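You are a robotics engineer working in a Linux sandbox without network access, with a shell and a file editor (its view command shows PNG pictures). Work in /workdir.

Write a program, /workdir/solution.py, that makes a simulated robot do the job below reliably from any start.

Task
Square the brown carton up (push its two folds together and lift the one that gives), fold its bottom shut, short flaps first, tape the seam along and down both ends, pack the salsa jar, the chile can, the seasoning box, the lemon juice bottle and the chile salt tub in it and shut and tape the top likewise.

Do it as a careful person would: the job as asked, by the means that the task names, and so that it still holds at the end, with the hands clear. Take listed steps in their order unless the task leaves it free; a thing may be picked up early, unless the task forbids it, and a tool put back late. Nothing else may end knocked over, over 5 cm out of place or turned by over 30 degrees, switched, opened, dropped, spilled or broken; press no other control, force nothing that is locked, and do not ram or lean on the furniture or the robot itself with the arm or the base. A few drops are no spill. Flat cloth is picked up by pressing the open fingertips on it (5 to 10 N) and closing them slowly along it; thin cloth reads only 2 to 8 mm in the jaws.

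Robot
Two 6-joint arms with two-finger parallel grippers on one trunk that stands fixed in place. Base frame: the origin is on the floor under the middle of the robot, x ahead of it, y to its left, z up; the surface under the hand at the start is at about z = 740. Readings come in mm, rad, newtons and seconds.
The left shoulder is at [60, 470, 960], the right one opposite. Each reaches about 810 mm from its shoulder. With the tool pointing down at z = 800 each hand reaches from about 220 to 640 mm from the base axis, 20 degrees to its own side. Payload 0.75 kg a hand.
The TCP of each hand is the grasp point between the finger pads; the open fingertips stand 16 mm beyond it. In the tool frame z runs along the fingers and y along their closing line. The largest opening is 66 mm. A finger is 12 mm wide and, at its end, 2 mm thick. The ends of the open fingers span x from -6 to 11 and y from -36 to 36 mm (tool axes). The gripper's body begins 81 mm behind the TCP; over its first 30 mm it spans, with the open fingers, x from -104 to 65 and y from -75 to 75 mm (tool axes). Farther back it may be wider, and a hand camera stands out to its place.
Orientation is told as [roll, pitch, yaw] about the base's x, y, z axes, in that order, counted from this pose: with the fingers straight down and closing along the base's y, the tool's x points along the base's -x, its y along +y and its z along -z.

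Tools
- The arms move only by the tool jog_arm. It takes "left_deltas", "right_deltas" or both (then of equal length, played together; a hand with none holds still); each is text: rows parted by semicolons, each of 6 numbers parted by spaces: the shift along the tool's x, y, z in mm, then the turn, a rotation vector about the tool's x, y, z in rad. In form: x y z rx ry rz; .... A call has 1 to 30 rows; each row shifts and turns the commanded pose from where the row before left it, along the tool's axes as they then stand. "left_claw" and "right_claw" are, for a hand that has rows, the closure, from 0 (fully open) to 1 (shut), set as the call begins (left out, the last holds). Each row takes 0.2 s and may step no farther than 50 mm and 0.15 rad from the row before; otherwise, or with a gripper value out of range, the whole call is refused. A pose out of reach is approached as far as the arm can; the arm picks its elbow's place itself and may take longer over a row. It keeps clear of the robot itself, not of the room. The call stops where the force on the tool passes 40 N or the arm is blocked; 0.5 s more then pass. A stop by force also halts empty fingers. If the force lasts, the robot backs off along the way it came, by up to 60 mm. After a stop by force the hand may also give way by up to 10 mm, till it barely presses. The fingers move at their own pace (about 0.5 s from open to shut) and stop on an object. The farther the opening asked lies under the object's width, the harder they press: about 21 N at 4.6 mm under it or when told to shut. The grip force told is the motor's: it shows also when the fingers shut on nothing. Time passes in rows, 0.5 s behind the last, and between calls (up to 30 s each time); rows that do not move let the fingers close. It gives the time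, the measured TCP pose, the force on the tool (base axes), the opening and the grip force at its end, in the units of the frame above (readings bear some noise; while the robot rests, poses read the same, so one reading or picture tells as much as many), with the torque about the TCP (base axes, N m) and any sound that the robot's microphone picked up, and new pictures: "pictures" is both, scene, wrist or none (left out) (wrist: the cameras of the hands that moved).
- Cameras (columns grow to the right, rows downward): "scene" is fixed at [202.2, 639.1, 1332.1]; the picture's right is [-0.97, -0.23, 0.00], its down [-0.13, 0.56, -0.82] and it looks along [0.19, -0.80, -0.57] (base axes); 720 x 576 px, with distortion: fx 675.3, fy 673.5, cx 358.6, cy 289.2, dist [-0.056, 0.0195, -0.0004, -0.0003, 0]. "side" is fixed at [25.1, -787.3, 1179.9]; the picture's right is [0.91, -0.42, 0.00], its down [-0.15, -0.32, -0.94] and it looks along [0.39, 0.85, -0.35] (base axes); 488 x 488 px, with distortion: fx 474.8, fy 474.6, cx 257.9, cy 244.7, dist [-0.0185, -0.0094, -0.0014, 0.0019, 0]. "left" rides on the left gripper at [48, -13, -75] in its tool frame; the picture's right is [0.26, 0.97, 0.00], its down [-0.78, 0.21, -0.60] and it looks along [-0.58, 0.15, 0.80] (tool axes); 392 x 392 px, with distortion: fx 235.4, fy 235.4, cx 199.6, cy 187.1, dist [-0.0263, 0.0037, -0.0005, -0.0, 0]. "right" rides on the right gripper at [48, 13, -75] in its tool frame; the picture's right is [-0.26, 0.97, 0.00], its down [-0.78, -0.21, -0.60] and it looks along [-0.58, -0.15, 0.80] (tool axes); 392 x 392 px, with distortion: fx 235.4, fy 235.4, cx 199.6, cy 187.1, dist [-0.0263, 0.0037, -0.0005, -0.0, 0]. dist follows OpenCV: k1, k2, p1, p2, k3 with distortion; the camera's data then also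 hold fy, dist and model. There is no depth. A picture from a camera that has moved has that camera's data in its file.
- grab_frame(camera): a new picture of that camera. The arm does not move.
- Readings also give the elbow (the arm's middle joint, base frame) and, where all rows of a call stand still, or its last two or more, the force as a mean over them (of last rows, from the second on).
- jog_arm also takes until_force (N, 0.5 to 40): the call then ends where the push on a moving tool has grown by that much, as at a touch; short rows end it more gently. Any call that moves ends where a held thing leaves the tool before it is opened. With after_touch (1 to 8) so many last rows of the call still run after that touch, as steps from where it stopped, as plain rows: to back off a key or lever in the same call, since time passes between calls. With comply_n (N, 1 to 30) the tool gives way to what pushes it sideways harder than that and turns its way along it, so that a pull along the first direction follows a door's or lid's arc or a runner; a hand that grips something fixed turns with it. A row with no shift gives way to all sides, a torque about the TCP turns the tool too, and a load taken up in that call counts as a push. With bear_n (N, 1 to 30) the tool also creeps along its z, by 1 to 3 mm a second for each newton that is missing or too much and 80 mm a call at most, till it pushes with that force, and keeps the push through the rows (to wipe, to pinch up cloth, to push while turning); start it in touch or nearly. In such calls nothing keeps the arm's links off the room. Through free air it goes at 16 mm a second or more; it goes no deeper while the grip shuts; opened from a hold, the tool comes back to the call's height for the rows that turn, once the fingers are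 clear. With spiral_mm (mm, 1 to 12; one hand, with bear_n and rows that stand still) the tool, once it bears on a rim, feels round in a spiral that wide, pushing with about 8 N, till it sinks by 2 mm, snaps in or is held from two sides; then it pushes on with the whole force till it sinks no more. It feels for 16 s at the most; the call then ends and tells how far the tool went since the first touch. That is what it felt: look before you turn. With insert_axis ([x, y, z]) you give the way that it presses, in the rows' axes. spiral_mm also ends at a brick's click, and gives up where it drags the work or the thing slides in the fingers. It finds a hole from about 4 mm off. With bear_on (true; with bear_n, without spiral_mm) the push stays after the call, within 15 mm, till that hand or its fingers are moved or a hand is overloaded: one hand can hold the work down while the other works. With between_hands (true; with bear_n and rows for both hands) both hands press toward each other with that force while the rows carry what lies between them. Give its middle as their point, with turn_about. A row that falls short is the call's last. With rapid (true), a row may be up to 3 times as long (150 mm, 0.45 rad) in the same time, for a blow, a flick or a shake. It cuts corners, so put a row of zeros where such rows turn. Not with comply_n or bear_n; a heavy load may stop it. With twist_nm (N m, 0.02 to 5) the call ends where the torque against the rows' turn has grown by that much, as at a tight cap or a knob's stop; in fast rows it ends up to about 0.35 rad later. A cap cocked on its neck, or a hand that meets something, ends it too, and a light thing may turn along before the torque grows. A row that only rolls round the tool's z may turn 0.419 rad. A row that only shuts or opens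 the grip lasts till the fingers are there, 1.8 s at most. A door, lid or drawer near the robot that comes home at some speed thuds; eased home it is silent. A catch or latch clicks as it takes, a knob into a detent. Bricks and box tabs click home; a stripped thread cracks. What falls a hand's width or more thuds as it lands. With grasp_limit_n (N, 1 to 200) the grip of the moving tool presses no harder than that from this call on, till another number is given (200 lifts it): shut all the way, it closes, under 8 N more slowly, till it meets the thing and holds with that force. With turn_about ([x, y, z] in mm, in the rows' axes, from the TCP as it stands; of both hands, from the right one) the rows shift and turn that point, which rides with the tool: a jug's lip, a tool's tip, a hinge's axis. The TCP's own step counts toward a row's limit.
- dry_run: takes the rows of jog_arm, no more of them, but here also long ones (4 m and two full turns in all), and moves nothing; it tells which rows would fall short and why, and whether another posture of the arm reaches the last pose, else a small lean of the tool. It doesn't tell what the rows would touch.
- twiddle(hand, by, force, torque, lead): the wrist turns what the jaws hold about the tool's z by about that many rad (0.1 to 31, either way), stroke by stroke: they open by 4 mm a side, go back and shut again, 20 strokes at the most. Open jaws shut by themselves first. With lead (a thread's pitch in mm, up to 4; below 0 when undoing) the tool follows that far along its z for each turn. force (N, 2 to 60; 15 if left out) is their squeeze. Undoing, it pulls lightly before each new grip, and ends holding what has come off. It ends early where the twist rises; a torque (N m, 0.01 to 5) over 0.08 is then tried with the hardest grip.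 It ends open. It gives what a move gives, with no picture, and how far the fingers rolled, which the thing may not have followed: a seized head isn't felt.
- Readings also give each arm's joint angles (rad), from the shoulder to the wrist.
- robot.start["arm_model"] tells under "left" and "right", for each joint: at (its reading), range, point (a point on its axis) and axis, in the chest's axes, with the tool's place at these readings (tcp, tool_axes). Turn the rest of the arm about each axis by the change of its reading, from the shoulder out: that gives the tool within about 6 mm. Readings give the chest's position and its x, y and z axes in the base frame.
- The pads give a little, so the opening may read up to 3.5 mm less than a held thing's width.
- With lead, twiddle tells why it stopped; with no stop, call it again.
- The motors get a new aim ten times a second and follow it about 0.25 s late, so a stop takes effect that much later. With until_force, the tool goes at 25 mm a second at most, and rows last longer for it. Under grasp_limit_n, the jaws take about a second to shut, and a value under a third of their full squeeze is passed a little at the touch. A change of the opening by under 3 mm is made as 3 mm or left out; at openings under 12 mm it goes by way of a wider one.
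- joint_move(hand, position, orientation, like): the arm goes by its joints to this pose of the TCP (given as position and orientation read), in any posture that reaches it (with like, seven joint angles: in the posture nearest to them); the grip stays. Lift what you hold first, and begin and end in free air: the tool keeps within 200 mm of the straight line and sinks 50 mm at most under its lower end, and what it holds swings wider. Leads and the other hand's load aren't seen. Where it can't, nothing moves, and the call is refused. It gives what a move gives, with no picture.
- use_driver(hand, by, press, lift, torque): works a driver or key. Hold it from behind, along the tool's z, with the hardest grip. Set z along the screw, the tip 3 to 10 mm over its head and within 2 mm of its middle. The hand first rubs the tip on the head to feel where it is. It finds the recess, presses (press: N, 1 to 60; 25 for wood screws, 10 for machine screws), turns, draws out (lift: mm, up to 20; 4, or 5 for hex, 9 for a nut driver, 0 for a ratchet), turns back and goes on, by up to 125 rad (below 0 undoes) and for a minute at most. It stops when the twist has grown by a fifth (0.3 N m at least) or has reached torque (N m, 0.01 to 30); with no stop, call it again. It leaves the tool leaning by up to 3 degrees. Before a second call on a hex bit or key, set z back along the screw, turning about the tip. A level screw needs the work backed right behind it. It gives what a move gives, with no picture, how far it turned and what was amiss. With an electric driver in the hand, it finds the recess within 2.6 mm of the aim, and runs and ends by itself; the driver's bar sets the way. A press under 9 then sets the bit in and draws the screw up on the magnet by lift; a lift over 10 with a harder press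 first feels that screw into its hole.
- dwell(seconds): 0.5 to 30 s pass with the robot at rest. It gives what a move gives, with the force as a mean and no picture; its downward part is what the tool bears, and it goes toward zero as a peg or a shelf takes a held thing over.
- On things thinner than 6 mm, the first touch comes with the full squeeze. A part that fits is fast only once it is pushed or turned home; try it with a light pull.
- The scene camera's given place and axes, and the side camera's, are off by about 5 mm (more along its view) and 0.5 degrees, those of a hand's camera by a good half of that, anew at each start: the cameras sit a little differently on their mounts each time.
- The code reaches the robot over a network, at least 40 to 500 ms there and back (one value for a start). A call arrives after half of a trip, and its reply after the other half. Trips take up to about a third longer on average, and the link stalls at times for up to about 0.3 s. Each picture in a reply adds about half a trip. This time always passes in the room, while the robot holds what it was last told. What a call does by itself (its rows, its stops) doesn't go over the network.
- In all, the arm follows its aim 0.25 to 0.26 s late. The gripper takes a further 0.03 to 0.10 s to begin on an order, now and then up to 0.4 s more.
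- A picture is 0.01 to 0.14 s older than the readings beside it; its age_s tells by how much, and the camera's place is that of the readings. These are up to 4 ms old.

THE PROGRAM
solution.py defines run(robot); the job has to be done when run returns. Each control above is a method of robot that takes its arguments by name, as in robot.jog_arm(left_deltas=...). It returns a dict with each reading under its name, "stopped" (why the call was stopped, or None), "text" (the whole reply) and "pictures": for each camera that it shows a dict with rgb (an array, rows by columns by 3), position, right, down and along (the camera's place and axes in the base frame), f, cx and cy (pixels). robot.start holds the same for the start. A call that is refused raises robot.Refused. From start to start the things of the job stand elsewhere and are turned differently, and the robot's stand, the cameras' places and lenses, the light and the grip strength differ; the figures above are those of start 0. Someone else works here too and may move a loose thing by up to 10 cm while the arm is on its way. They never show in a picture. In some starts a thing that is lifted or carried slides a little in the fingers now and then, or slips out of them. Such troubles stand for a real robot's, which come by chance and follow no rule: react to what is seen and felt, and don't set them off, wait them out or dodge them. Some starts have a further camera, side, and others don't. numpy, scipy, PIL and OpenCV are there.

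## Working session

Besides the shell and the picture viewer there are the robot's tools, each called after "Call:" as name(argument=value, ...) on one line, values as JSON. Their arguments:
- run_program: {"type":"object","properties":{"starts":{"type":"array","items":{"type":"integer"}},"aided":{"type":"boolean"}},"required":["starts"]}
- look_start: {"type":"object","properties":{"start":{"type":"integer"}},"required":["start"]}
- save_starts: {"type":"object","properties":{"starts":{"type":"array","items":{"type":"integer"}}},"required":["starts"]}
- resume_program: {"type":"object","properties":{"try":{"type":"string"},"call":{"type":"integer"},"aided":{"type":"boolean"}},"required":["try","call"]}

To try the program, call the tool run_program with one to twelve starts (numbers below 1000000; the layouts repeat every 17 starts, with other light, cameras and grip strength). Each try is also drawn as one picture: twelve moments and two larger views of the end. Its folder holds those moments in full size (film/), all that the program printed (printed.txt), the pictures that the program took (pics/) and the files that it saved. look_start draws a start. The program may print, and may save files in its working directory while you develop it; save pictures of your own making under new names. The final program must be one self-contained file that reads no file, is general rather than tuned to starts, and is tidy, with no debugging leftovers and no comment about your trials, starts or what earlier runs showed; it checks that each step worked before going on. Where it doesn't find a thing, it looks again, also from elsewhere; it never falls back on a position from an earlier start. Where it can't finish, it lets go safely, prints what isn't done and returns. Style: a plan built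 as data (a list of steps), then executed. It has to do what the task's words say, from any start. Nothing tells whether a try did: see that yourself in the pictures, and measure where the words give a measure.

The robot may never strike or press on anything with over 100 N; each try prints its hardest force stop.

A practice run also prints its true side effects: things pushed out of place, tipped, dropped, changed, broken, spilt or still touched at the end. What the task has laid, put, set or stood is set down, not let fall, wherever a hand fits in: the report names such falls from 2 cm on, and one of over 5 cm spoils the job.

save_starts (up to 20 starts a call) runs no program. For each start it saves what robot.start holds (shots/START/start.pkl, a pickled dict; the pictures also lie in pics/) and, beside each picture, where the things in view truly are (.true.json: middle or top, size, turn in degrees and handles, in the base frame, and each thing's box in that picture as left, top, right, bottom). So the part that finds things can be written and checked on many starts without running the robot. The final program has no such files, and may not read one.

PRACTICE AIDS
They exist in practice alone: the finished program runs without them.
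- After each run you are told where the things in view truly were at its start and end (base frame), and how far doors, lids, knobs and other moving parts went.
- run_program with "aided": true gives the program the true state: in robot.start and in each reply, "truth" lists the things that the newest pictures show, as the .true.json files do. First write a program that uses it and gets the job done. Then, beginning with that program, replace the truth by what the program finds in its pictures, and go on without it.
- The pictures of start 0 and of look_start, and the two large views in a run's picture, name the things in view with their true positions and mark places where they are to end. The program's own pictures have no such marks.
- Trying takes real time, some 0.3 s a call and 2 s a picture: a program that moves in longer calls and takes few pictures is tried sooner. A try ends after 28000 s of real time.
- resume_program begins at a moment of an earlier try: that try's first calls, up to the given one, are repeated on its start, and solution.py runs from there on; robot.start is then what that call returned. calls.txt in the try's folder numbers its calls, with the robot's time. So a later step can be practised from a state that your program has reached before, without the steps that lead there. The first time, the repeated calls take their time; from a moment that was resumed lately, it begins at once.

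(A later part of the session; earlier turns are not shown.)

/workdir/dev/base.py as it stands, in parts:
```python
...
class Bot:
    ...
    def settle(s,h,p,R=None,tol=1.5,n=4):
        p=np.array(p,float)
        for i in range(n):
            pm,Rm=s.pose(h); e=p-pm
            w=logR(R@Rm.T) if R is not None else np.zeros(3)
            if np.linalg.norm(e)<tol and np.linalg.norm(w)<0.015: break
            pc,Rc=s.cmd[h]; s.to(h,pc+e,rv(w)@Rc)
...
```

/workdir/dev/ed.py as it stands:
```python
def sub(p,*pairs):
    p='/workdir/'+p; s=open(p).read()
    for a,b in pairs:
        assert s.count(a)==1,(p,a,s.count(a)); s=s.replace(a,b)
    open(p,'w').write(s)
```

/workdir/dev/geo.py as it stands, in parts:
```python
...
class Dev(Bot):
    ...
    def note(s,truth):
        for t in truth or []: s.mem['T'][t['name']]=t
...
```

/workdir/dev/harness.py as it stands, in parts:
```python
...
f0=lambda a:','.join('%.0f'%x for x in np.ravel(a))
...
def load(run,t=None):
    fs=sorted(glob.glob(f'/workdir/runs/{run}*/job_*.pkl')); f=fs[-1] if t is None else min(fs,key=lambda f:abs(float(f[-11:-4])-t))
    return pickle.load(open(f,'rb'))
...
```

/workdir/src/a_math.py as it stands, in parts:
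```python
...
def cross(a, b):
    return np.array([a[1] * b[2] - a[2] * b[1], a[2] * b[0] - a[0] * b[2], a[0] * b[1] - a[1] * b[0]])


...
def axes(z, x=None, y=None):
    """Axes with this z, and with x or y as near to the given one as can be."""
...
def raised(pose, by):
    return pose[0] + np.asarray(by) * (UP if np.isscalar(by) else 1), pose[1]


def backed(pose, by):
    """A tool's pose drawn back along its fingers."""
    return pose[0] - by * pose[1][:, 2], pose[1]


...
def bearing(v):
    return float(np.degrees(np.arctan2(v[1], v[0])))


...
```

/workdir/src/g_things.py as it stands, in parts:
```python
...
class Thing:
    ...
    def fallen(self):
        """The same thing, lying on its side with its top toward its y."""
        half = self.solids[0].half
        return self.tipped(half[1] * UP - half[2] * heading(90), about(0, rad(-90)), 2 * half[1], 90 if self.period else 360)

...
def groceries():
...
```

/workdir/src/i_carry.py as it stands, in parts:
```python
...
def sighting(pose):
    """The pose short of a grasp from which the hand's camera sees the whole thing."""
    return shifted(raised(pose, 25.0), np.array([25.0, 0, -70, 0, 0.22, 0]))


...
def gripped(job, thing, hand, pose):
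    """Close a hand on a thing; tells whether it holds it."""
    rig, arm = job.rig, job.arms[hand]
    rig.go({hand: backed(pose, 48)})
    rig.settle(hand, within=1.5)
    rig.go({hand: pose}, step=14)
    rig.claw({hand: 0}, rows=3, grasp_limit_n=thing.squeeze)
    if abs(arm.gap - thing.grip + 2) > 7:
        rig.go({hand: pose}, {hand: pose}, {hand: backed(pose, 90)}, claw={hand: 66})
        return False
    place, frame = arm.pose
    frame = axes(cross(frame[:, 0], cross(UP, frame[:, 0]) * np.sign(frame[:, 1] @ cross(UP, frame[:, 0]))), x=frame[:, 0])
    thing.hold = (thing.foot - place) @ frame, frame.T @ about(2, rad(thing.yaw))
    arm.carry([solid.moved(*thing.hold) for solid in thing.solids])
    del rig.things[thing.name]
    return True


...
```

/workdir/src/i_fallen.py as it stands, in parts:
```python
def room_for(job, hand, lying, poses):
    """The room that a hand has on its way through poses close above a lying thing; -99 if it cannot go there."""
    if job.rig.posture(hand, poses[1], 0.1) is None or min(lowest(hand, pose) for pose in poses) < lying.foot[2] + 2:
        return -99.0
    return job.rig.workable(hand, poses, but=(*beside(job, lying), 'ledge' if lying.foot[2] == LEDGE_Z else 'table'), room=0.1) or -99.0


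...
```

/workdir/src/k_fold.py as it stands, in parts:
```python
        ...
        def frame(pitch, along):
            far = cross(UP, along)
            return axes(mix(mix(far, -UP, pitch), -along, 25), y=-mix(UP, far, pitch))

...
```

```bash
cd /workdir; cat src/i_fallen.py; cat src/n_pack.py; git status 2>/dev/null | head -3; grep -n "in_place\|16, 18" src/*.py
```

```text
def room_for(job, hand, lying, poses):
    """The room that a hand has on its way through poses close above a lying thing; -99 if it cannot go there."""
    if job.rig.posture(hand, poses[1], 0.1) is None or min(lowest(hand, pose) for pose in poses) < lying.foot[2] + 2:
        return -99.0
    return job.rig.workable(hand, poses, but=(*beside(job, lying), 'ledge' if lying.foot[2] == LEDGE_Z else 'table'), room=0.1) or -99.0


def turn_upright(job, thing, lying):
    """Take a round thing that lies by its sides and stand it on the ledge, or else lay it there for a better grasp."""
    top, (shift, frame), found = heading(lying.yaw + 90), lying.upset, []
    middle = lying.foot + (lying.height / 2 + 2) * UP + 5 * top
    for hand, lean, side in itertools.product(HANDS, (50, 42, 34, 26, 15, 0, -15, -30), (-1, 1)):
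        pose = middle, axes(mix(-UP, -top, lean), y=side * cross(UP, top))
        room = room_for(job, hand, lying, [sighting(pose), backed(pose, 48), pose, raised(pose, 60)])
        stands = lowest(hand, pose, top) > lying.foot @ top - thing.height / 2 + 4
        found.append((min(room, 12) - 60 * (room < 2) + 20 * stands - abs(lean - 42) / 10, room, hand, pose))
    _, room, hand, pose = max(found, key=lambda one: one[0])
    require(room > 1, f'the {lying.name} is out of reach')
    pose = sighted(job, lying, hand, pose)
    if pose and gripped(job, lying, hand, pose):
        thing.hold = lying.hold[0] + lying.hold[1] @ shift, lying.hold[1] @ frame
        set_aside(job, hand, thing, lying)


def tipping(edge, toward, side, lean, angle):
    """Open jaws with one fingertip on the side of a flat box and one on its top, when it has rolled so far about its far edge."""
    axis = cross(UP, toward)
    roll = turn(rad(angle) * axis)
    return tip_at(edge + roll @ (27 * UP - 45 * toward), axes(mix(roll @ mix(-UP, toward, 12), axis, lean), y=side * roll @ mix(toward, UP, 12)))


def tip_up(job, thing, lying):
    """Roll a box that lies flat, too wide for the jaws, onto its narrow side."""
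    rig, found = job.rig, []

    def way(quarter, side, lean):
        toward = heading(lying.yaw + quarter)
        poses = [tipping(lying.foot + 42 * toward, toward, side, lean, angle) for angle in (0, 18, 36, 54, 72)]
        start = [raised(poses[0], up * UP - 12 * toward) for up in (45, 6)]
        return [sighting(start[1]), *start, raised(poses[0], 6.0), *poses, backed(poses[-1], 60)]

    for hand, *style in itertools.product(HANDS, range(0, 360, 90), (-1, 1), (0, -12, 12, -24, 24)):
        room = room_for(job, hand, lying, way(*style))
        found.append((min(room, 12) - 60 * (room < 2) - abs(style[2]) / 3, room, hand, style))
    _, room, hand, style = max(found, key=lambda one: one[0])
    require(room > 1, f'the {lying.name} is out of reach')
    if sighted(job, lying, hand, way(*style)[2]):
        stations, down = [{hand: pose} for pose in way(*style)], {hand: -7.0 * UP}
        rig.go(stations[1])
        rig.settle(hand, within=1.5)
        rig.go(*stations[2:4], step=8)
        rig.go(stations[4], step=3, push=down)
        rig.claw({hand: 0}, rows=3, grasp_limit_n=5)
        rig.go(*stations[5:9], step=6, swing=0.08, push=down)
        rig.go(stations[8], claw={hand: 66}, grasp_limit_n=200)
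        rig.go(stations[9], step=8)


def find_again(job, thing):
    """Look for a thing, first where it was last, and right it if it has fallen over."""
    shapes = [thing, *(fallen_guns() if thing is job.gun else [thing.fallen()])]
    for attempt in range(6):
        found = job.seek(shapes, thing.foot)
        if found is thing:
            return
        thing.foot = found.foot
        (right_gun if thing is job.gun else tip_up if thing.period else turn_upright)(job, thing, found)
    raise Trouble(f'the {thing.name} could not be righted')
SLOTS = {'salsa jar': (45, 38, 'chile can'), 'chile can': (45, 39, 'salsa jar'), 'seasoning box': (0, -24, 'seasoning box'),
         'lemon juice bottle': (58, -39, 'chile salt tub'), 'chile salt tub': (56, -39, 'lemon juice bottle')}


def spread_flaps(job):
    """Bend the short top flaps outward, so that a hand fits between them."""
    rig, shut = job.rig, dict.fromkeys(HANDS, 0)
    for attempt in range(3):
        centre(job)
        carton = job.carton
        flaps = upper_flaps(carton, standing(carton)[1])
        way = [(30, 52), (0, 55), (-28, 47), (-48, 26), (-56, 2), (-52, -16), (-58, 20), (-45, 100)]
        rig.travel(tucking(carton, 30, 100, 25, 0), claw=shut, within=4)
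        rig.go(*[tucking(carton, *point, 25, 0) for point in way], step=11)
        job.believe(carton.set(dict.fromkeys(flaps, -50.0)))
        job.observe(dict.fromkeys(flaps, (-80, 8)))
        if max(job.carton.angles[flap] for flap in flaps) < -36:
            return
    raise Trouble('the top flaps do not stay spread')


def slot(job, thing):
    """Where a thing is to stand in the carton, and its yaw. Of two that share a row, each takes its own side."""
    (middle, along, far), (at, across, partner) = standing(job.carton), SLOTS[thing.name]
    other = job.groceries[partner].foot
    side = np.sign((middle if other[2] == FLOOR_Z else thing.foot) @ along - other @ along)
    return level(middle + side * at * along + across * far) + FLOOR_Z * UP, bearing(far)


def entering(job, hand, pose, foot):
    """The way of a hand in over the end of the carton and down to the pose that sets a thing on its foot."""
    middle, along, far = standing(job.carton)
    inward = far * ((middle - foot) @ far)
    return [raised(pose, level(middle - foot) + 95 * SIDE[hand] * along - 0.5 * inward + 165 * UP),
            raised(pose, 0.1 * inward + 100 * UP), pose]


def best_entry(job, hand, thing, foot, poses):
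    """Of some poses that set a thing in the carton: the merit, the room around the hand and the index of the best."""
    rig, found = job.rig, [(-99.0, -99.0, 0)]
    blocks = [Block(block.middle + 15 * block.frame[:, 2], block.half + 15 * UP, block.frame) for block in job.carton.blocks()]
    blocks += [other.blocks()[0] for other in job.groceries.values() if other.foot[2] == FLOOR_Z and other is not thing]
    points = hand_points(hand, thing.grip + 8)
    for k, pose in enumerate(poses):
        q = rig.posture(hand, pose, 0.15)
        room = -99 if q is None else min(block.distance(pose[0] + points @ pose[1].T).min() for block in blocks)
        if room > -4 and rig.workable(hand, entering(job, hand, pose, foot), room=0.1):
            found.append((min(room, 14) - 1.5 * abs(q[5] - q[0]), room, k))
    return max(found)


def packing_grasp(job, thing):
    """The hand and pose that take a thing so that it can be set in its slot, or None."""
    (foot, yaw), found = slot(job, thing), []
    for hand, lean in itertools.product(HANDS, (21, 24, 27, 29, 32)):
        merit, room, _ = best_entry(job, hand, thing, foot, grasps(thing, foot, yaw, [lean]))
        option = best_grasp(job, thing, [hand], [lean], [(0,)]) if room > -4 else None
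        if option and option[2] > 4:
            found.append((merit + min(option[2], 10), *option[:2]))
    return max(found, key=lambda one: one[0])[1:] if found else None


def packed(job, hand, thing):
    """Whether a thing that was just set down shows in the carton or, failing that, nowhere outside it."""
    foot, pictures = thing.foot, []
    for elevation in (80, 68):
        pictures += job.look({hand: job.viewpoint(hand, foot + 60 * UP, 240, (60, 90, 120, 150), (elevation,))})
        if thing.find(job.views(pictures), FLOOR_Z, near=foot, enough=0.3) and norm(thing.foot - foot) < 40:
            job.note(thing)
            return True
        thing.foot = foot
    job.rest(hand)
    pictures += [job.rig.picture(camera) for camera in job.rig.fixed_cameras]
    if thing.find(job.views(pictures), taken=[Block(job.carton.middle, (120, 60, 85), job.carton.frame)], enough=0.5):
        job.note(thing)
    return thing.foot[2] == FLOOR_Z


def pack(job, name):
    """Set a grocery upright in its slot in the carton."""
    rig, thing = job.rig, job.groceries[name]
    for attempt in range(6):
        if thing.foot[2] == FLOOR_Z:
            return
        centre(job)
        if packing_grasp(job, thing) is None:
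            park(job, thing)
            continue
        hand = pick(job, thing, lambda: packing_grasp(job, thing))
        lift(job, hand, thing)
        foot, yaw = slot(job, thing)
        swings = range(0, 360, 180 if thing.period else 10)
        best = best_entry(job, hand, thing, foot, [carried_to(thing, foot, yaw + swing) for swing in swings])[2]
        watcher = OTHER[hand]
        rig.travel({watcher: job.viewpoint(watcher, job.carton.middle, 330)}, claw={watcher: 66})
        rig.travel({hand: entering(job, hand, carried_to(thing, foot, yaw + swings[best]), foot)[0]}, pace=0.85)
        check_hold(job, hand, thing)
        job.observe(hands=[watcher], distances=(330, 380))
        foot, yaw = slot(job, thing)
        way = entering(job, hand, carried_to(thing, foot, yaw + swings[best]), foot)
        rig.go(*[{hand: pose} for pose in way[:2]], step=22)
        rig.settle(hand, within=1.5)
        put(job, hand, thing, foot, yaw + swings[best], thing.grip + 8, way[1])
        job.rest(watcher)
        if packed(job, hand, thing):
            return
    raise Trouble(f'the {name} could not be packed')
src/j_square.py:18:def in_place(job, slack):
src/j_square.py:29:        if in_place(job, attempt):
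src/j_square.py:90:        if not in_place(job, 5):
src/k_fold.py:168:        for *point, gap in ((31, -32, 25, 54), (20, -35, 25, 42), (9, -37, 23, 29), (3, -37, 18, 22), (1, -37, 16, 18)):
```

```bash
cd /workdir; cat > dev/gl.py <<'E'
"""grip history: python3 dev/gl.py RUN_start T0 T1 hand"""
exec(open('/workdir/dev/fk.py').read())
run=sys.argv[1]; job,k,T=load(run); L=pickle.load(open(glob.glob(f'/workdir/runs/{run}*/log.pkl')[0],'rb')); h=sys.argv[4]; a=job.arms[h]; last={}
for n,kw,r in L:
    if 'time_s' in r and float(sys.argv[2])<=r['time_s']<=float(sys.argv[3]):
        if n=='grab_frame':
            for t in r.get('truth') or []:
                if t['name'] in job.groceries and last.get(t['name'])!=f0(t['centre']): last[t['name']]=f0(t['centre']); print('    ',t['name'],f0(t['centre']),'y',t['yaw'],'t',t.get('tilt'))
        elif h+'_deltas' in kw:
            a.note(r); p,R=a.pose; print(f"{r['time_s']:.1f} n{kw[h+'_deltas'].count(';')+1} {f0(p)} z{np.round(R[:,2],2)} y{np.round(R[:,1],2)} F{f0(a.force)} g{a.gap:.1f} {a.grip:.0f}N",kw.get('grasp_limit_n',''),'STOP' if r['stopped'] else '')
E
timeout 100 python3 dev/gl.py 128_start17 116 280 left; echo; timeout 100 python3 dev/gl.py 128_start34 158 200 left;  echo; timeout 100 python3 dev/gl.py 127_start34 46 70 left
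```

```text
117.2 n8 381,105,908 z[ 0.3 -0.2 -0.9] y[-0.6 -0.8  0. ] F-7,8,0 g66.0 0N  
118.9 n3 366,116,857 z[ 0.1 -0.1 -1. ] y[-0.6 -0.8  0. ] F-8,8,0 g66.0 0N  
119.8 n1 367,117,858 z[ 0.1 -0.1 -1. ] y[-0.6 -0.8 -0. ] F-7,10,0 g66.0 0N  
121.3 n4 375,110,812 z[ 0.1 -0.1 -1. ] y[-0.6 -0.8 -0. ] F-5,6,3 g66.0 0N  
124.8 n3 376,109,812 z[ 0.1 -0.1 -1. ] y[-0.6 -0.8  0. ] F-6,6,3 g33.4 10N 10 
126.1 n3 373,112,833 z[ 0.1 -0.1 -1. ] y[-0.6 -0.8 -0. ] F0,1,-6 g34.3 0N  
127.5 n19 373,112,841 z[ 0.1 -0.1 -1. ] y[-0.6 -0.8  0. ] F-1,1,1 g12.9 0N  STOP
130.3 n9 370,115,946 z[ 0.1 -0.1 -1. ] y[-0.6 -0.8  0. ] F0,0,-7 g0.0 21N 200 
134.9 n19 269,330,1063 z[ 0. -0. -1.] y[ 0.  1. -0.] F8,-4,4 g0.0 21N  
141.6 n7 308,48,1017 z[-0.1 -0.7 -0.7] y[-0.7  0.6 -0.5] F-9,7,-2 g66.0 0N  
150.4 n4 320,205,1007 z[-0.  -0.5 -0.9] y[-0.5  0.8 -0.4] F10,-7,1 g66.0 0N  
154.6 n6 419,237,1027 z[-0.2 -0.7 -0.7] y[-1.   0.3 -0. ] F-11,2,-4 g66.0 0N  
156.9 n6 328,239,1025 z[-0.1 -0.6 -0.8] y[-0.3  0.8 -0.5] F11,-4,2 g66.0 0N  
159.7 n7 364,112,906 z[-0.2  0.1 -1. ] y[ 0.6  0.8 -0. ] F-10,12,-2 g66.0 0N  
161.3 n3 386,101,855 z[-0.  0. -1.] y[0.6 0.8 0. ] F7,-11,-1 g66.0 0N  
162.2 n1 387,101,855 z[-0.  0. -1.] y[0.6 0.8 0. ] F13,-13,-3 g66.0 0N  
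163.2 n1 387,100,859 z[-0. -0. -1.] y[ 0.6  0.8 -0. ] F-0,-1,-6 g66.0 0N  
164.7 n4 388,99,817 z[ 0. -0. -1.] y[ 0.6  0.8 -0. ] F2,-2,5 g66.0 0N  
168.2 n3 387,100,814 z[ 0. -0. -1.] y[ 0.6  0.8 -0. ] F-2,2,3 g33.4 8N 10 
169.5 n3 386,100,840 z[-0. -0. -1.] y[ 0.6  0.8 -0. ] F-1,-2,-7 g33.4 8N  
172.7 n18 241,83,923 z[ 0. -0. -1.] y[ 0.5  0.9 -0. ] F0,1,1 g11.5 0N  STOP
175.6 n9 242,83,1039 z[ 0. -0. -1.] y[ 0.5  0.9 -0. ] F1,-0,-6 g0.0 0N 200 
177.5 n6 267,330,1067 z[ 0. -0. -1.] y[ 0.  1. -0.] F7,-5,4 g0.0 0N  
184.2 n7 307,46,1017 z[-0.1 -0.7 -0.7] y[-0.7  0.6 -0.5] F-7,8,-2 g66.0 0N  
192.4 n4 295,176,1006 z[-0.2 -0.5 -0.8] y[-0.9  0.5 -0. ] F10,-7,-0 g66.0 0N  
196.2 n3 368,213,1029 z[-0.2 -0.7 -0.7] y[-1.   0.3 -0.1] F-10,2,-3 g66.0 0N  
198.5 n6 273,213,1025 z[-0.1 -0.6 -0.8] y[-0.3  0.8 -0.5] F8,-5,3 g66.0 0N  
201.1 n6 311,88,904 z[-0.2  0.1 -1. ] y[0.4 0.9 0. ] F-9,12,-2 g66.0 0N  
202.8 n3 335,78,858 z[-0.  0. -1.] y[0.4 0.9 0. ] F2,-3,5 g66.0 0N  
203.7 n1 335,78,857 z[-0.  0. -1.] y[0.4 0.9 0. ] F8,-10,-0 g66.0 0N  
204.8 n1 332,78,856 z[-0.  0. -1.] y[0.4 0.9 0. ] F8,-11,-6 g66.0 0N  
206.4 n4 334,74,818 z[ 0. -0. -1.] y[ 0.4  0.9 -0. ] F1,-2,4 g66.0 0N  
209.9 n3 334,75,816 z[ 0. -0. -1.] y[ 0.4  0.9 -0. ] F1,-1,3 g33.6 8N 10 
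211.7 n3 334,75,841 z[-0. -0. -1.] y[ 0.4  0.9 -0. ] F1,-0,-9 g33.4 10N  
215.9 n17 31,179,943 z[ 0. -0. -1.] y[ 0.4  0.9 -0. ] F-1,-10,-0 g33.4 10N  
216.8 n1 29,180,932 z[ 0. -0. -1.] y[ 0.4  0.9 -0. ] F1,-2,4 g33.4 10N  
219.2 n8 28,181,910 z[ 0. -0. -1.] y[ 0.4  0.9 -0. ] F0,-1,5 g33.6 10N  
220.1 n1 28,182,909 z[ 0. -0. -1.] y[0.4 0.9 0. ] F-2,-5,4 g66.0 0N  
221.4 n3 29,181,980 z[ 0. -0. -1.] y[ 0.4  0.9 -0. ] F-0,0,-6 g66.0 0N 200 
224.5 n10 467,69,916 z[-0.  0. -1.] y[ 0.8  0.7 -0. ] F-16,17,-2 g66.0 0N  
226.1 n3 484,48,865 z[ 0.1 -0.1 -1. ] y[ 0.8  0.6 -0. ] F18,-20,-2 g66.0 0N  
227.0 n1 485,45,874 z[ 0.1 -0.1 -1. ] y[ 0.8  0.6 -0. ] F20,-20,-2 g66.0 0N  
227.9 n1 484,48,875 z[ 0.1 -0.1 -1. ] y[0.8 0.6 0. ] F13,-15,-2 g66.0 0N  
229.4 n4 495,40,838 z[ 0.1 -0.1 -1. ] y[0.8 0.6 0. ] F-15,15,2 g66.0 0N  
233.1 n3 495,36,841 z[ 0.1 -0.2 -1. ] y[0.8 0.6 0. ] F-10,9,1 g0.0 20N 14 STOP
236.0 n9 493,43,960 z[ 0.2 -0.2 -1. ] y[0.8 0.7 0. ] F-10,11,-5 g0.0 26N 200 
238.3 n8 268,335,1071 z[ 0. -0. -1.] y[-0.  1. -0.] F7,-5,4 g0.0 26N  
245.1 n7 310,44,1017 z[-0.2 -0.7 -0.7] y[-0.7  0.6 -0.5] F-6,7,-0 g65.8 0N  
253.8 n11 465,69,915 z[-0.  0. -1.] y[ 0.8  0.6 -0. ] F-18,17,-3 g65.8 0N  
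255.4 n3 486,51,862 z[ 0.1 -0.1 -1. ] y[ 0.8  0.6 -0. ] F19,-19,-2 g65.8 0N  
256.3 n1 488,51,874 z[ 0.1 -0.1 -1. ] y[ 0.8  0.6 -0. ] F16,-16,-1 g65.8 0N  
257.8 n4 496,43,837 z[ 0.1 -0.2 -1. ] y[ 0.8  0.7 -0. ] F-14,14,1 g65.8 0N  
261.4 n3 497,41,837 z[ 0.1 -0.2 -1. ] y[ 0.8  0.7 -0. ] F-10,10,1 g20.2 12N 14 
262.7 n3 494,44,855 z[ 0.1 -0.1 -1. ] y[ 0.8  0.6 -0. ] F1,-2,-8 g20.2 13N  
269.5 n30 -40,139,1028 z[-0.1  0.1 -1. ] y[-0.6 -0.8 -0. ] F-4,-12,0 g20.2 12N  
271.4 n6 -78,192,966 z[-0.1  0.1 -1. ] y[-0.8 -0.7  0. ] F-1,-2,4 g20.2 12N  
272.3 n1 -78,193,952 z[-0.1  0.1 -1. ] y[-0.8 -0.7  0. ] F-0,-1,4 g20.2 12N  
274.6 n8 -79,192,932 z[-0.1  0.2 -1. ] y[-0.8 -0.6  0. ] F-1,-1,12 g20.2 12N  
276.1 n1 -79,192,930 z[-0.1  0.2 -1. ] y[-0.8 -0.6  0. ] F-1,-3,3 g66.0 0N  
277.4 n3 -68,180,1000 z[-0.1  0.2 -1. ] y[-0.8 -0.6  0. ] F-1,-1,-5 g66.0 0N 200 

159.4 n3 497,40,834 z[ 0.1 -0.2 -1. ] y[ 0.8  0.6 -0. ] F-7,7,1 g20.2 12N 14 
160.6 n3 493,44,855 z[ 0.1 -0.1 -1. ] y[ 0.8  0.6 -0. ] F1,-1,-8 g20.2 13N  
167.4 n30 -53,150,1009 z[-0.1  0.1 -1. ] y[-0.6 -0.8 -0. ] F-4,-12,1 g20.2 12N  
169.5 n5 -79,193,994 z[-0.1  0.1 -1. ] y[-0.8 -0.6  0. ] F0,2,-1 g0.0 23N  STOP
172.0 n9 -74,190,1108 z[-0.2  0.1 -1. ] y[-0.8 -0.6  0.1] F3,9,-7 g0.0 22N 200 
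176.6 n20 268,331,1065 z[ 0. -0. -1.] y[-0.  1. -0.] F7,-5,6 g0.0 23N  
182.2 n7 310,46,1020 z[-0.1 -0.7 -0.7] y[-0.7  0.6 -0.5] F-8,7,-1 g65.8 0N  
191.2 n10 -25,293,1103 z[-0.4 -0.2 -0.9] y[ 0.4  0.8 -0.4] F-1,-3,4 g65.8 0N  
194.4 n3 26,268,1121 z[-0.4 -0.4 -0.8] y[ 0.3  0.8 -0.5] F-3,3,-6 g65.8 0N  
196.3 n6 -71,265,1115 z[ 0.  -0.2 -1. ] y[ 0.9  0.3 -0.1] F6,4,-8 g65.8 0N  
198.9 n8 270,330,1058 z[-0.  0. -1.] y[0. 1. 0.] F1,-1,5 g65.8 0N  

47.6 n9 243,150,899 z[-0.3 -0.3 -0.9] y[-0.8  0.7 -0. ] F-8,8,-2 g66.0 0N  
48.9 n3 256,169,845 z[-0.1 -0.1 -1. ] y[-0.8  0.6 -0. ] F3,-2,5 g66.0 0N  
50.3 n4 250,162,798 z[-0.1 -0.1 -1. ] y[-0.8  0.6  0. ] F2,-2,4 g66.0 0N  
52.5 n3 249,162,797 z[-0.1 -0.1 -1. ] y[-0.8  0.7  0. ] F1,-0,3 g52.0 16N 18 
53.6 n3 248,163,824 z[-0.1 -0.1 -1. ] y[-0.8  0.7  0. ] F-1,0,-9 g52.0 16N  
56.4 n10 218,162,934 z[-0.1 -0.1 -1. ] y[-0.7  0.7  0. ] F0,1,-1 g7.8 0N  STOP
61.6 n9 223,166,1040 z[-0.1 -0.1 -1. ] y[-0.7  0.7 -0. ] F0,-1,-6 g0.0 4N 200 
63.4 n6 268,330,1063 z[ 0. -0. -1.] y[ 0.  1. -0.] F8,-5,3 g0.0 4N  
70.0 n7 310,47,1019 z[-0.2 -0.7 -0.7] y[-0.7  0.6 -0.5] F-7,9,-1 g66.0 0N  
```

```bash
cd /workdir; cat src/g_things.py; python3 - <<'E'
import json,glob
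for f in sorted(glob.glob('/workdir/shots/0/**/*scene*.true.json',recursive=True))[:1]:
    T=json.load(open(f)); T=T if isinstance(T,list) else T.get('things',T)
    for t in T:
        if any(k in t['name'] for k in('lemon','salsa','chile','season')): print(t)
E
```

```text
GUN_GRIP, GUN_ROLLER, GUN_ROLL = np.array([-93.8, -16.9, 29.0]), np.array([141.5, -50.5, 29.0]), (36.0, 8.5)


def lathe(*rings, at=(0.0, 0.0)):
    """Points on rings, each given by its radius and height."""
    return np.array([[*at, z] + radius * heading(angle) for radius, z in rings for angle in range(0, 360, 15)])


class Thing:
    """A loose thing: coloured convex parts, blocks to keep clear of, and the width, depth and force of its grip.

    It looks the same after a turn by its period (0 if it is round); the part with the number `mark` gives it away.
    """

    def __init__(self, name, parts, solids, grip, period=0, mark=0):
        self.name, self.parts, self.solids, self.period, self.mark = name, parts, solids, period, mark
        self.grip, self.depth, self.squeeze = grip
        self.height = max(solid.corners()[:, 2].max() for solid in solids)
        self.foot, self.yaw, self.hold, self.score, self.shown = None, 0.0, None, 0.0, 0.0
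        self.upset = np.zeros(3), np.eye(3)

    def tipped(self, place, frame, width, period):
        """The same thing, when a fall has shifted and turned it so; it is then gripped at another width."""
        shape = Thing(f'fallen {self.name}', [(colour, place + points @ frame.T) for colour, points in self.parts],
                      [solid.moved(place, frame) for solid in self.solids], (width, 0, self.squeeze), period)
        shape.upset = place, frame
        return shape

    def fallen(self):
        """The same thing, lying on its side with its top toward its y."""
        half = self.solids[0].half
        return self.tipped(half[1] * UP - half[2] * heading(90), about(0, rad(-90)), 2 * half[1], 90 if self.period else 360)

    def blocks(self, foot=None, yaw=None):
        foot, frame = self.foot if foot is None else foot, about(2, rad(self.yaw if yaw is None else yaw))
        return [solid.moved(foot, frame) for solid in self.solids]

    def match(self, views, foot, yaw, reach, step):
        """The best place within reach of a guess, how well the colours fit there (up to 1) and how much was seen."""
        offsets = np.arange(-reach, reach + 0.01, step)
        shifts = np.stack(np.meshgrid(offsets, offsets, [0.0], indexing='ij'), -1)[:, :, 0]
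        parts = [foot + points @ about(2, rad(yaw)).T for _, points in self.parts]
        middle, total, seen = np.vstack(parts).mean(0), np.zeros(shifts.shape[:2]), 0.0
        for picture, pose, evidence in views:
            pixels, depth = picture.project(np.vstack(parts), pose)
            if depth.min() < 70 or not picture.shows(pixels, depth, 0).any():
                continue
            moves = picture.project(middle + shifts, pose)[0] - picture.project(middle, pose)[0]
            pad = int(min(np.abs(moves).max(), 150)) + 2
            low = np.maximum(np.floor(pixels.min(0)).astype(int) - 1, -pad)
            size = np.minimum(np.ceil(pixels.max(0)).astype(int) + 2, picture.size + pad) - low
            labels = np.zeros(size[::-1] * 2, np.uint8)
            for k, points in sorted(enumerate(parts), key=lambda part: -norm(part[1].mean(0) - pose[0])):
                outline = np.rint(((picture.project(points, pose)[0] - low) * 2 + 0.5) * 16).astype(np.int32)
                cv2.fillConvexPoly(labels, cv2.convexHull(outline), k + 1, shift=4)
            weight, fits = depth.mean() / picture.focal[0], 0
            for k, colour in ((k, colour) for k, (colour, _) in enumerate(self.parts) if colour):
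                mask = cv2.resize((labels == k + 1).astype(np.float32), None, fx=0.5, fy=0.5, interpolation=cv2.INTER_AREA)
                fits = fits + cv2.matchTemplate(cut(evidence[colour], low - pad, size + 2 * pad), mask, cv2.TM_CCORR)
                seen += weight * (mask * cut(evidence['open'], low, size)).sum()
            total += weight * picture.sample(fits, moves + pad)
        best = np.unravel_index(total.argmax(), total.shape)
        return foot + shifts[best], total[best] / (seen + 250), seen

    def refine(self, views, foot, yaw, swing):
        """Place, yaw, score and the amount seen near a guess."""
        mark = level(self.parts[self.mark][1].mean(0))
        for reach, step, turns in ((30, 2.0, np.arange(-swing, swing + 1, 15)), (8, 1.0, (-8, -4, 0, 4, 8)), (3, 0.5, (-2, -1, 0, 1, 2))):
            found = [(*self.match(views, foot + (about(2, rad(yaw)) - about(2, rad(yaw + by))) @ mark, yaw + by, reach, step), yaw + by)
                     for by in (turns if self.period else [0])]
            foot, score, seen, yaw = max(found, key=lambda one: one[1] * one[2] ** 0.5)
            if score < 0.15:
                break
        return foot, yaw, score, seen

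    def guesses(self, views, floor):
        """Places where the colour of the marking part shows."""
        (colour, points), places = self.parts[self.mark], []
        middle = (points.min(0) + points.max(0)) / 2
        for picture, pose, evidence in views:
            mask = cv2.morphologyEx((evidence[colour] > 0.5).astype(np.uint8), cv2.MORPH_CLOSE, np.ones((5, 5), np.uint8))
            _, _, stats, centres = cv2.connectedComponentsWithStats(mask)
            for area, centre in zip(stats[1:, 4], centres[1:]):
                ray = picture.rays(centre, pose)[0]
                distance = (floor + middle[2] - pose[0][2]) / min(ray[2], -0.1)
                place, area = pose[0] + ray * distance - middle, area * (distance / picture.focal[0]) ** 2
                if 200 < area < 14000 and -100 < place[0] < 740 and abs(place[1]) < 480:
                    places.append(level(place) + floor * UP)
        places.sort(key=lambda place: -sum(norm(place - other) < 25 for other in places))
        return [place for k, place in enumerate(places) if all(norm(place - other) > 18 for other in places[:k])][:16]

    def find(self, views, floor=TABLE_Z, near=None, taken=(), enough=0.4):
        """Look for the thing in pictures, each with its pose, outside the blocks taken; tells whether it was found."""
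        colours = {colour for colour, _ in self.parts if colour}
        views = [(picture, pose, {'open': np.float32(picture.blind == 0), **{colour: picture.evidence(colour) for colour in colours}})
                 for picture, pose in views]
        found = [] if near is None else [self.refine(views, near, self.yaw, 0)]
        if not found or found[0][2] < enough + 0.15:
            found += [self.refine(views, place, 0.0, self.period / 2)
                      for place in self.guesses(views, floor) if near is None or norm(place - near) < 150]
        found = [one for one in found if all(block.distance(one[0] + 20 * UP) > 8 for block in taken)]
        foot, yaw, self.score, self.shown = max(found, key=lambda one: (one[2] > enough, one[2] * one[3] ** 0.5), default=(None, 0, 0, 0))
        if self.score > enough:
            self.foot, self.yaw = foot, yaw
        return self.score > enough


def cut(image, low, size):
    """A window of an image, with zeros beyond its borders."""
    return cv2.warpAffine(image, np.float32([[1, 0, -low[0]], [0, 1, -low[1]]]), (int(size[0]), int(size[1])), flags=cv2.INTER_NEAREST)


def can(radius, height, at=(0.0, 0.0)):
    return Block((*at, height / 2), (radius, radius, height / 2), rounding=radius)


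def groceries():
    box = Block((0, 0, 39), (38, 17, 39))
    return [
        Thing('salsa jar', [('red', lathe((26, 1), (28, 6), (28, 56), (25, 66))), ('gold', lathe((25.5, 66), (25.5, 76)))], [can(28, 76)], (56, 9, 18)),
        Thing('chile can', [('green', lathe((27, 1), (27, 59))), ('grey', lathe((27, 59), (27, 60)))], [can(27, 60)], (54, 2, 18)),
        Thing('seasoning box', [('blue', box.corners())], [box], (34, 7, 10), 180),
        Thing('lemon juice bottle', [('yellow', lathe((20, 0), (21, 4), (21, 55), (10, 68))), ('green', lathe((9.5, 68), (9.5, 84)))], [can(21, 84)], (19, -3.5, 14)),
        Thing('chile salt tub', [('orange', lathe((20.5, 0), (20.5, 67))), ('black', lathe((21.5, 67), (21.5, 82)))], [can(21.5, 82)], (43, 6, 11))]


def tape_gun():
    """The tape gun lying on its side; its x runs from the handle to the roller."""
    handle = Block((-89, -17, 29), (64, 10, 15))
    parts = [('red', handle.corners()), (None, lathe((54, 2), (54, 53), at=GUN_ROLL)), ('red', lathe((38, 53), (38, 54), at=GUN_ROLL))]
    return Thing('tape gun', parts, [handle, can(54, 58, GUN_ROLL), Block((115, -35, 28), (40, 30, 28))], (20, 0, 200), 360, 2)


def on_edge(side, slope):
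    """The shift and turn that stand the gun on its roll, the hub to one side and the nose raised by a slope."""
    frame = about(1, rad(-slope)) @ about(0, rad(-90 * side))
    return (56 - 2 * side) * UP - frame @ [*GUN_ROLL, 29], frame


def fallen_guns():
    """The other ways in which the tape gun can come to rest: on an edge, or on its hub."""
    gun = tape_gun()
    plate = np.array([(-40, -28, 0), (150, -58, 0), (150, -44, 0), (50, 28, 0), (-40, 4, 0)])
    span = np.vstack([lathe((10, 5), (10, 53), at=GUN_ROLLER[:2]), [(85, 25, 5), (85, 25, 53)]])
    gun.parts[1:2] = [('glossy tape', gun.parts[1][1]), ('glossy tape', span), (None, plate), (None, lathe((54, 1), at=GUN_ROLL))]
    edges = [gun.tipped(*on_edge(side, slope), 35, 360) for side, slope in ((1, 21), (1, -49.5), (-1, 7))]
    return edges + [gun.tipped(56 * UP, about(0, np.pi), 20, 360)]
{'name': 'salsa jar', 'centre': [342.0, 190.0, 778.0], 'size': [56.0, 56.0, 76.0], 'yaw': 100.0, 'tilt': 0, 'foot_top_z': [740.0, 816.0], 'box': [292, 429, 346, 514]}
{'name': 'chile can', 'centre': [251.0, 164.0, 770.0], 'size': [54.0, 54.0, 60.0], 'yaw': -148.0, 'tilt': 0, 'foot_top_z': [740.0, 800.0], 'box': [383, 435, 437, 512]}
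{'name': 'seasoning box', 'centre': [386.0, 105.0, 779.0], 'size': [76.0, 34.0, 78.0], 'yaw': 142.0, 'tilt': 0, 'foot_top_z': [740.0, 818.0], 'box': [271, 360, 335, 440]}
{'name': 'lemon juice bottle', 'centre': [493.0, 44.0, 782.0], 'size': [42.0, 42.0, 84.0], 'yaw': 34.0, 'tilt': 0, 'foot_top_z': [740.0, 824.0], 'box': [218, 327, 256, 393]}
{'name': 'chile salt tub', 'centre': [582.0, -267.0, 781.0], 'size': [43.0, 43.0, 82.0], 'yaw': -111.0, 'tilt': 0, 'foot_top_z': [740.0, 822.0], 'box': [240, 203, 271, 259]}
```

```bash
cd /workdir; cat > /tmp/e.py <<'E'
exec(open('/workdir/dev/ed.py').read())
sub('src/k_fold.py',("(9, -37, 23, 29), (3, -37, 18, 22), (1, -37, 16, 18)):","(7, -37, 21, 27)):"))
sub('src/i_carry.py',('''    rig.go({hand: pose}, step=14)
''','''    rig.go({hand: pose}, step=14)
    rig.settle(hand, within=3)
'''))
E
python3 /tmp/e.py
cat > /tmp/z.py <<'E'
exec(open('/workdir/dev/fk.py').read())
job,k,T=load('128_start34'); rig=job.rig
print({n:f0(b[0].middle) for n,b in rig.things.items()})
t=job.groceries['lemon juice bottle']; print(t.foot,T['lemon juice bottle'])
b=rig.things['fallen lemon juice bottle'][0]; top=b.frame[:,2]; print(top)
lying=t.fallen(); lying.foot=t.foot; lying.yaw=bearing(top)-90
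def best():
    middle = lying.foot + (lying.height / 2 + 2) * UP + 5 * top; o=[]
    for hand, lean, side in itertools.product(HANDS, (50, 42, 34, 26, 15, 0, -15, -30), (-1, 1)):
        pose = middle, axes(mix(-UP, -top, lean), y=side * cross(UP, top))
        o.append((hand[0],lean,side,round(float(room_for(job, hand, lying, [sighting(pose), backed(pose, 48), pose, raised(pose, 60)])))))
    print([x for x in o if x[3]>-99])
best()
for n in ('salsa jar','chile can','seasoning box'): del rig.things[n]
best()
E
timeout 100 python3 /tmp/z.py
```

```text
{'ledge': '-135,0,808', 'table': '400,0,690', 'shoulders': '60,470,900', 'unknown': '733,0,960', 'carton': '239,2,864', 'tape gun': '272,-407,769', 'chile salt tub': '583,-266,781', 'chile can': '105,260,863', 'salsa jar': '15,190,871', 'seasoning box': '15,295,872', 'fallen lemon juice bottle': '-21,140,854'}
[-20.8 139.8 833. ] {'name': 'lemon juice bottle', 'centre': [-22.0, 145.0, 854.0], 'size': [42.0, 42.0, 84.0], 'yaw': -115.0, 'tilt': 90, 'foot_top_z': [829.0, 878.0]}
[ 0.9 -0.4  0. ]
[('l', 50, -1, -19), ('l', 42, -1, -19), ('l', 42, 1, -19), ('l', 34, -1, -16), ('l', 34, 1, -16), ('l', 26, -1, -18), ('l', 26, 1, -18), ('l', 15, -1, -21), ('l', 15, 1, -21), ('l', 0, -1, -20), ('l', 0, 1, -20), ('l', -15, -1, -16), ('l', -15, 1, -16), ('l', -30, -1, -20), ('l', -30, 1, -20), ('r', 50, -1, -19), ('r', 42, -1, -19), ('r', 42, 1, -19), ('r', 34, -1, -16), ('r', 34, 1, -16), ('r', 26, -1, -18), ('r', 26, 1, -18), ('r', 15, 1, -21)]
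[('l', 50, -1, 56), ('l', 42, -1, 91), ('l', 42, 1, 54), ('l', 34, -1, 100), ('l', 34, 1, 66), ('l', 26, -1, 100), ('l', 26, 1, 87), ('l', 15, -1, 100), ('l', 15, 1, 100), ('l', 0, -1, 100), ('l', 0, 1, 100), ('l', -15, -1, 100), ('l', -15, 1, 100), ('l', -30, -1, 100), ('l', -30, 1, 100), ('r', 50, -1, 56), ('r', 42, -1, 91), ('r', 42, 1, 54), ('r', 34, -1, 100), ('r', 34, 1, 66), ('r', 26, -1, 100), ('r', 26, 1, 87), ('r', 15, 1, 100)]
```

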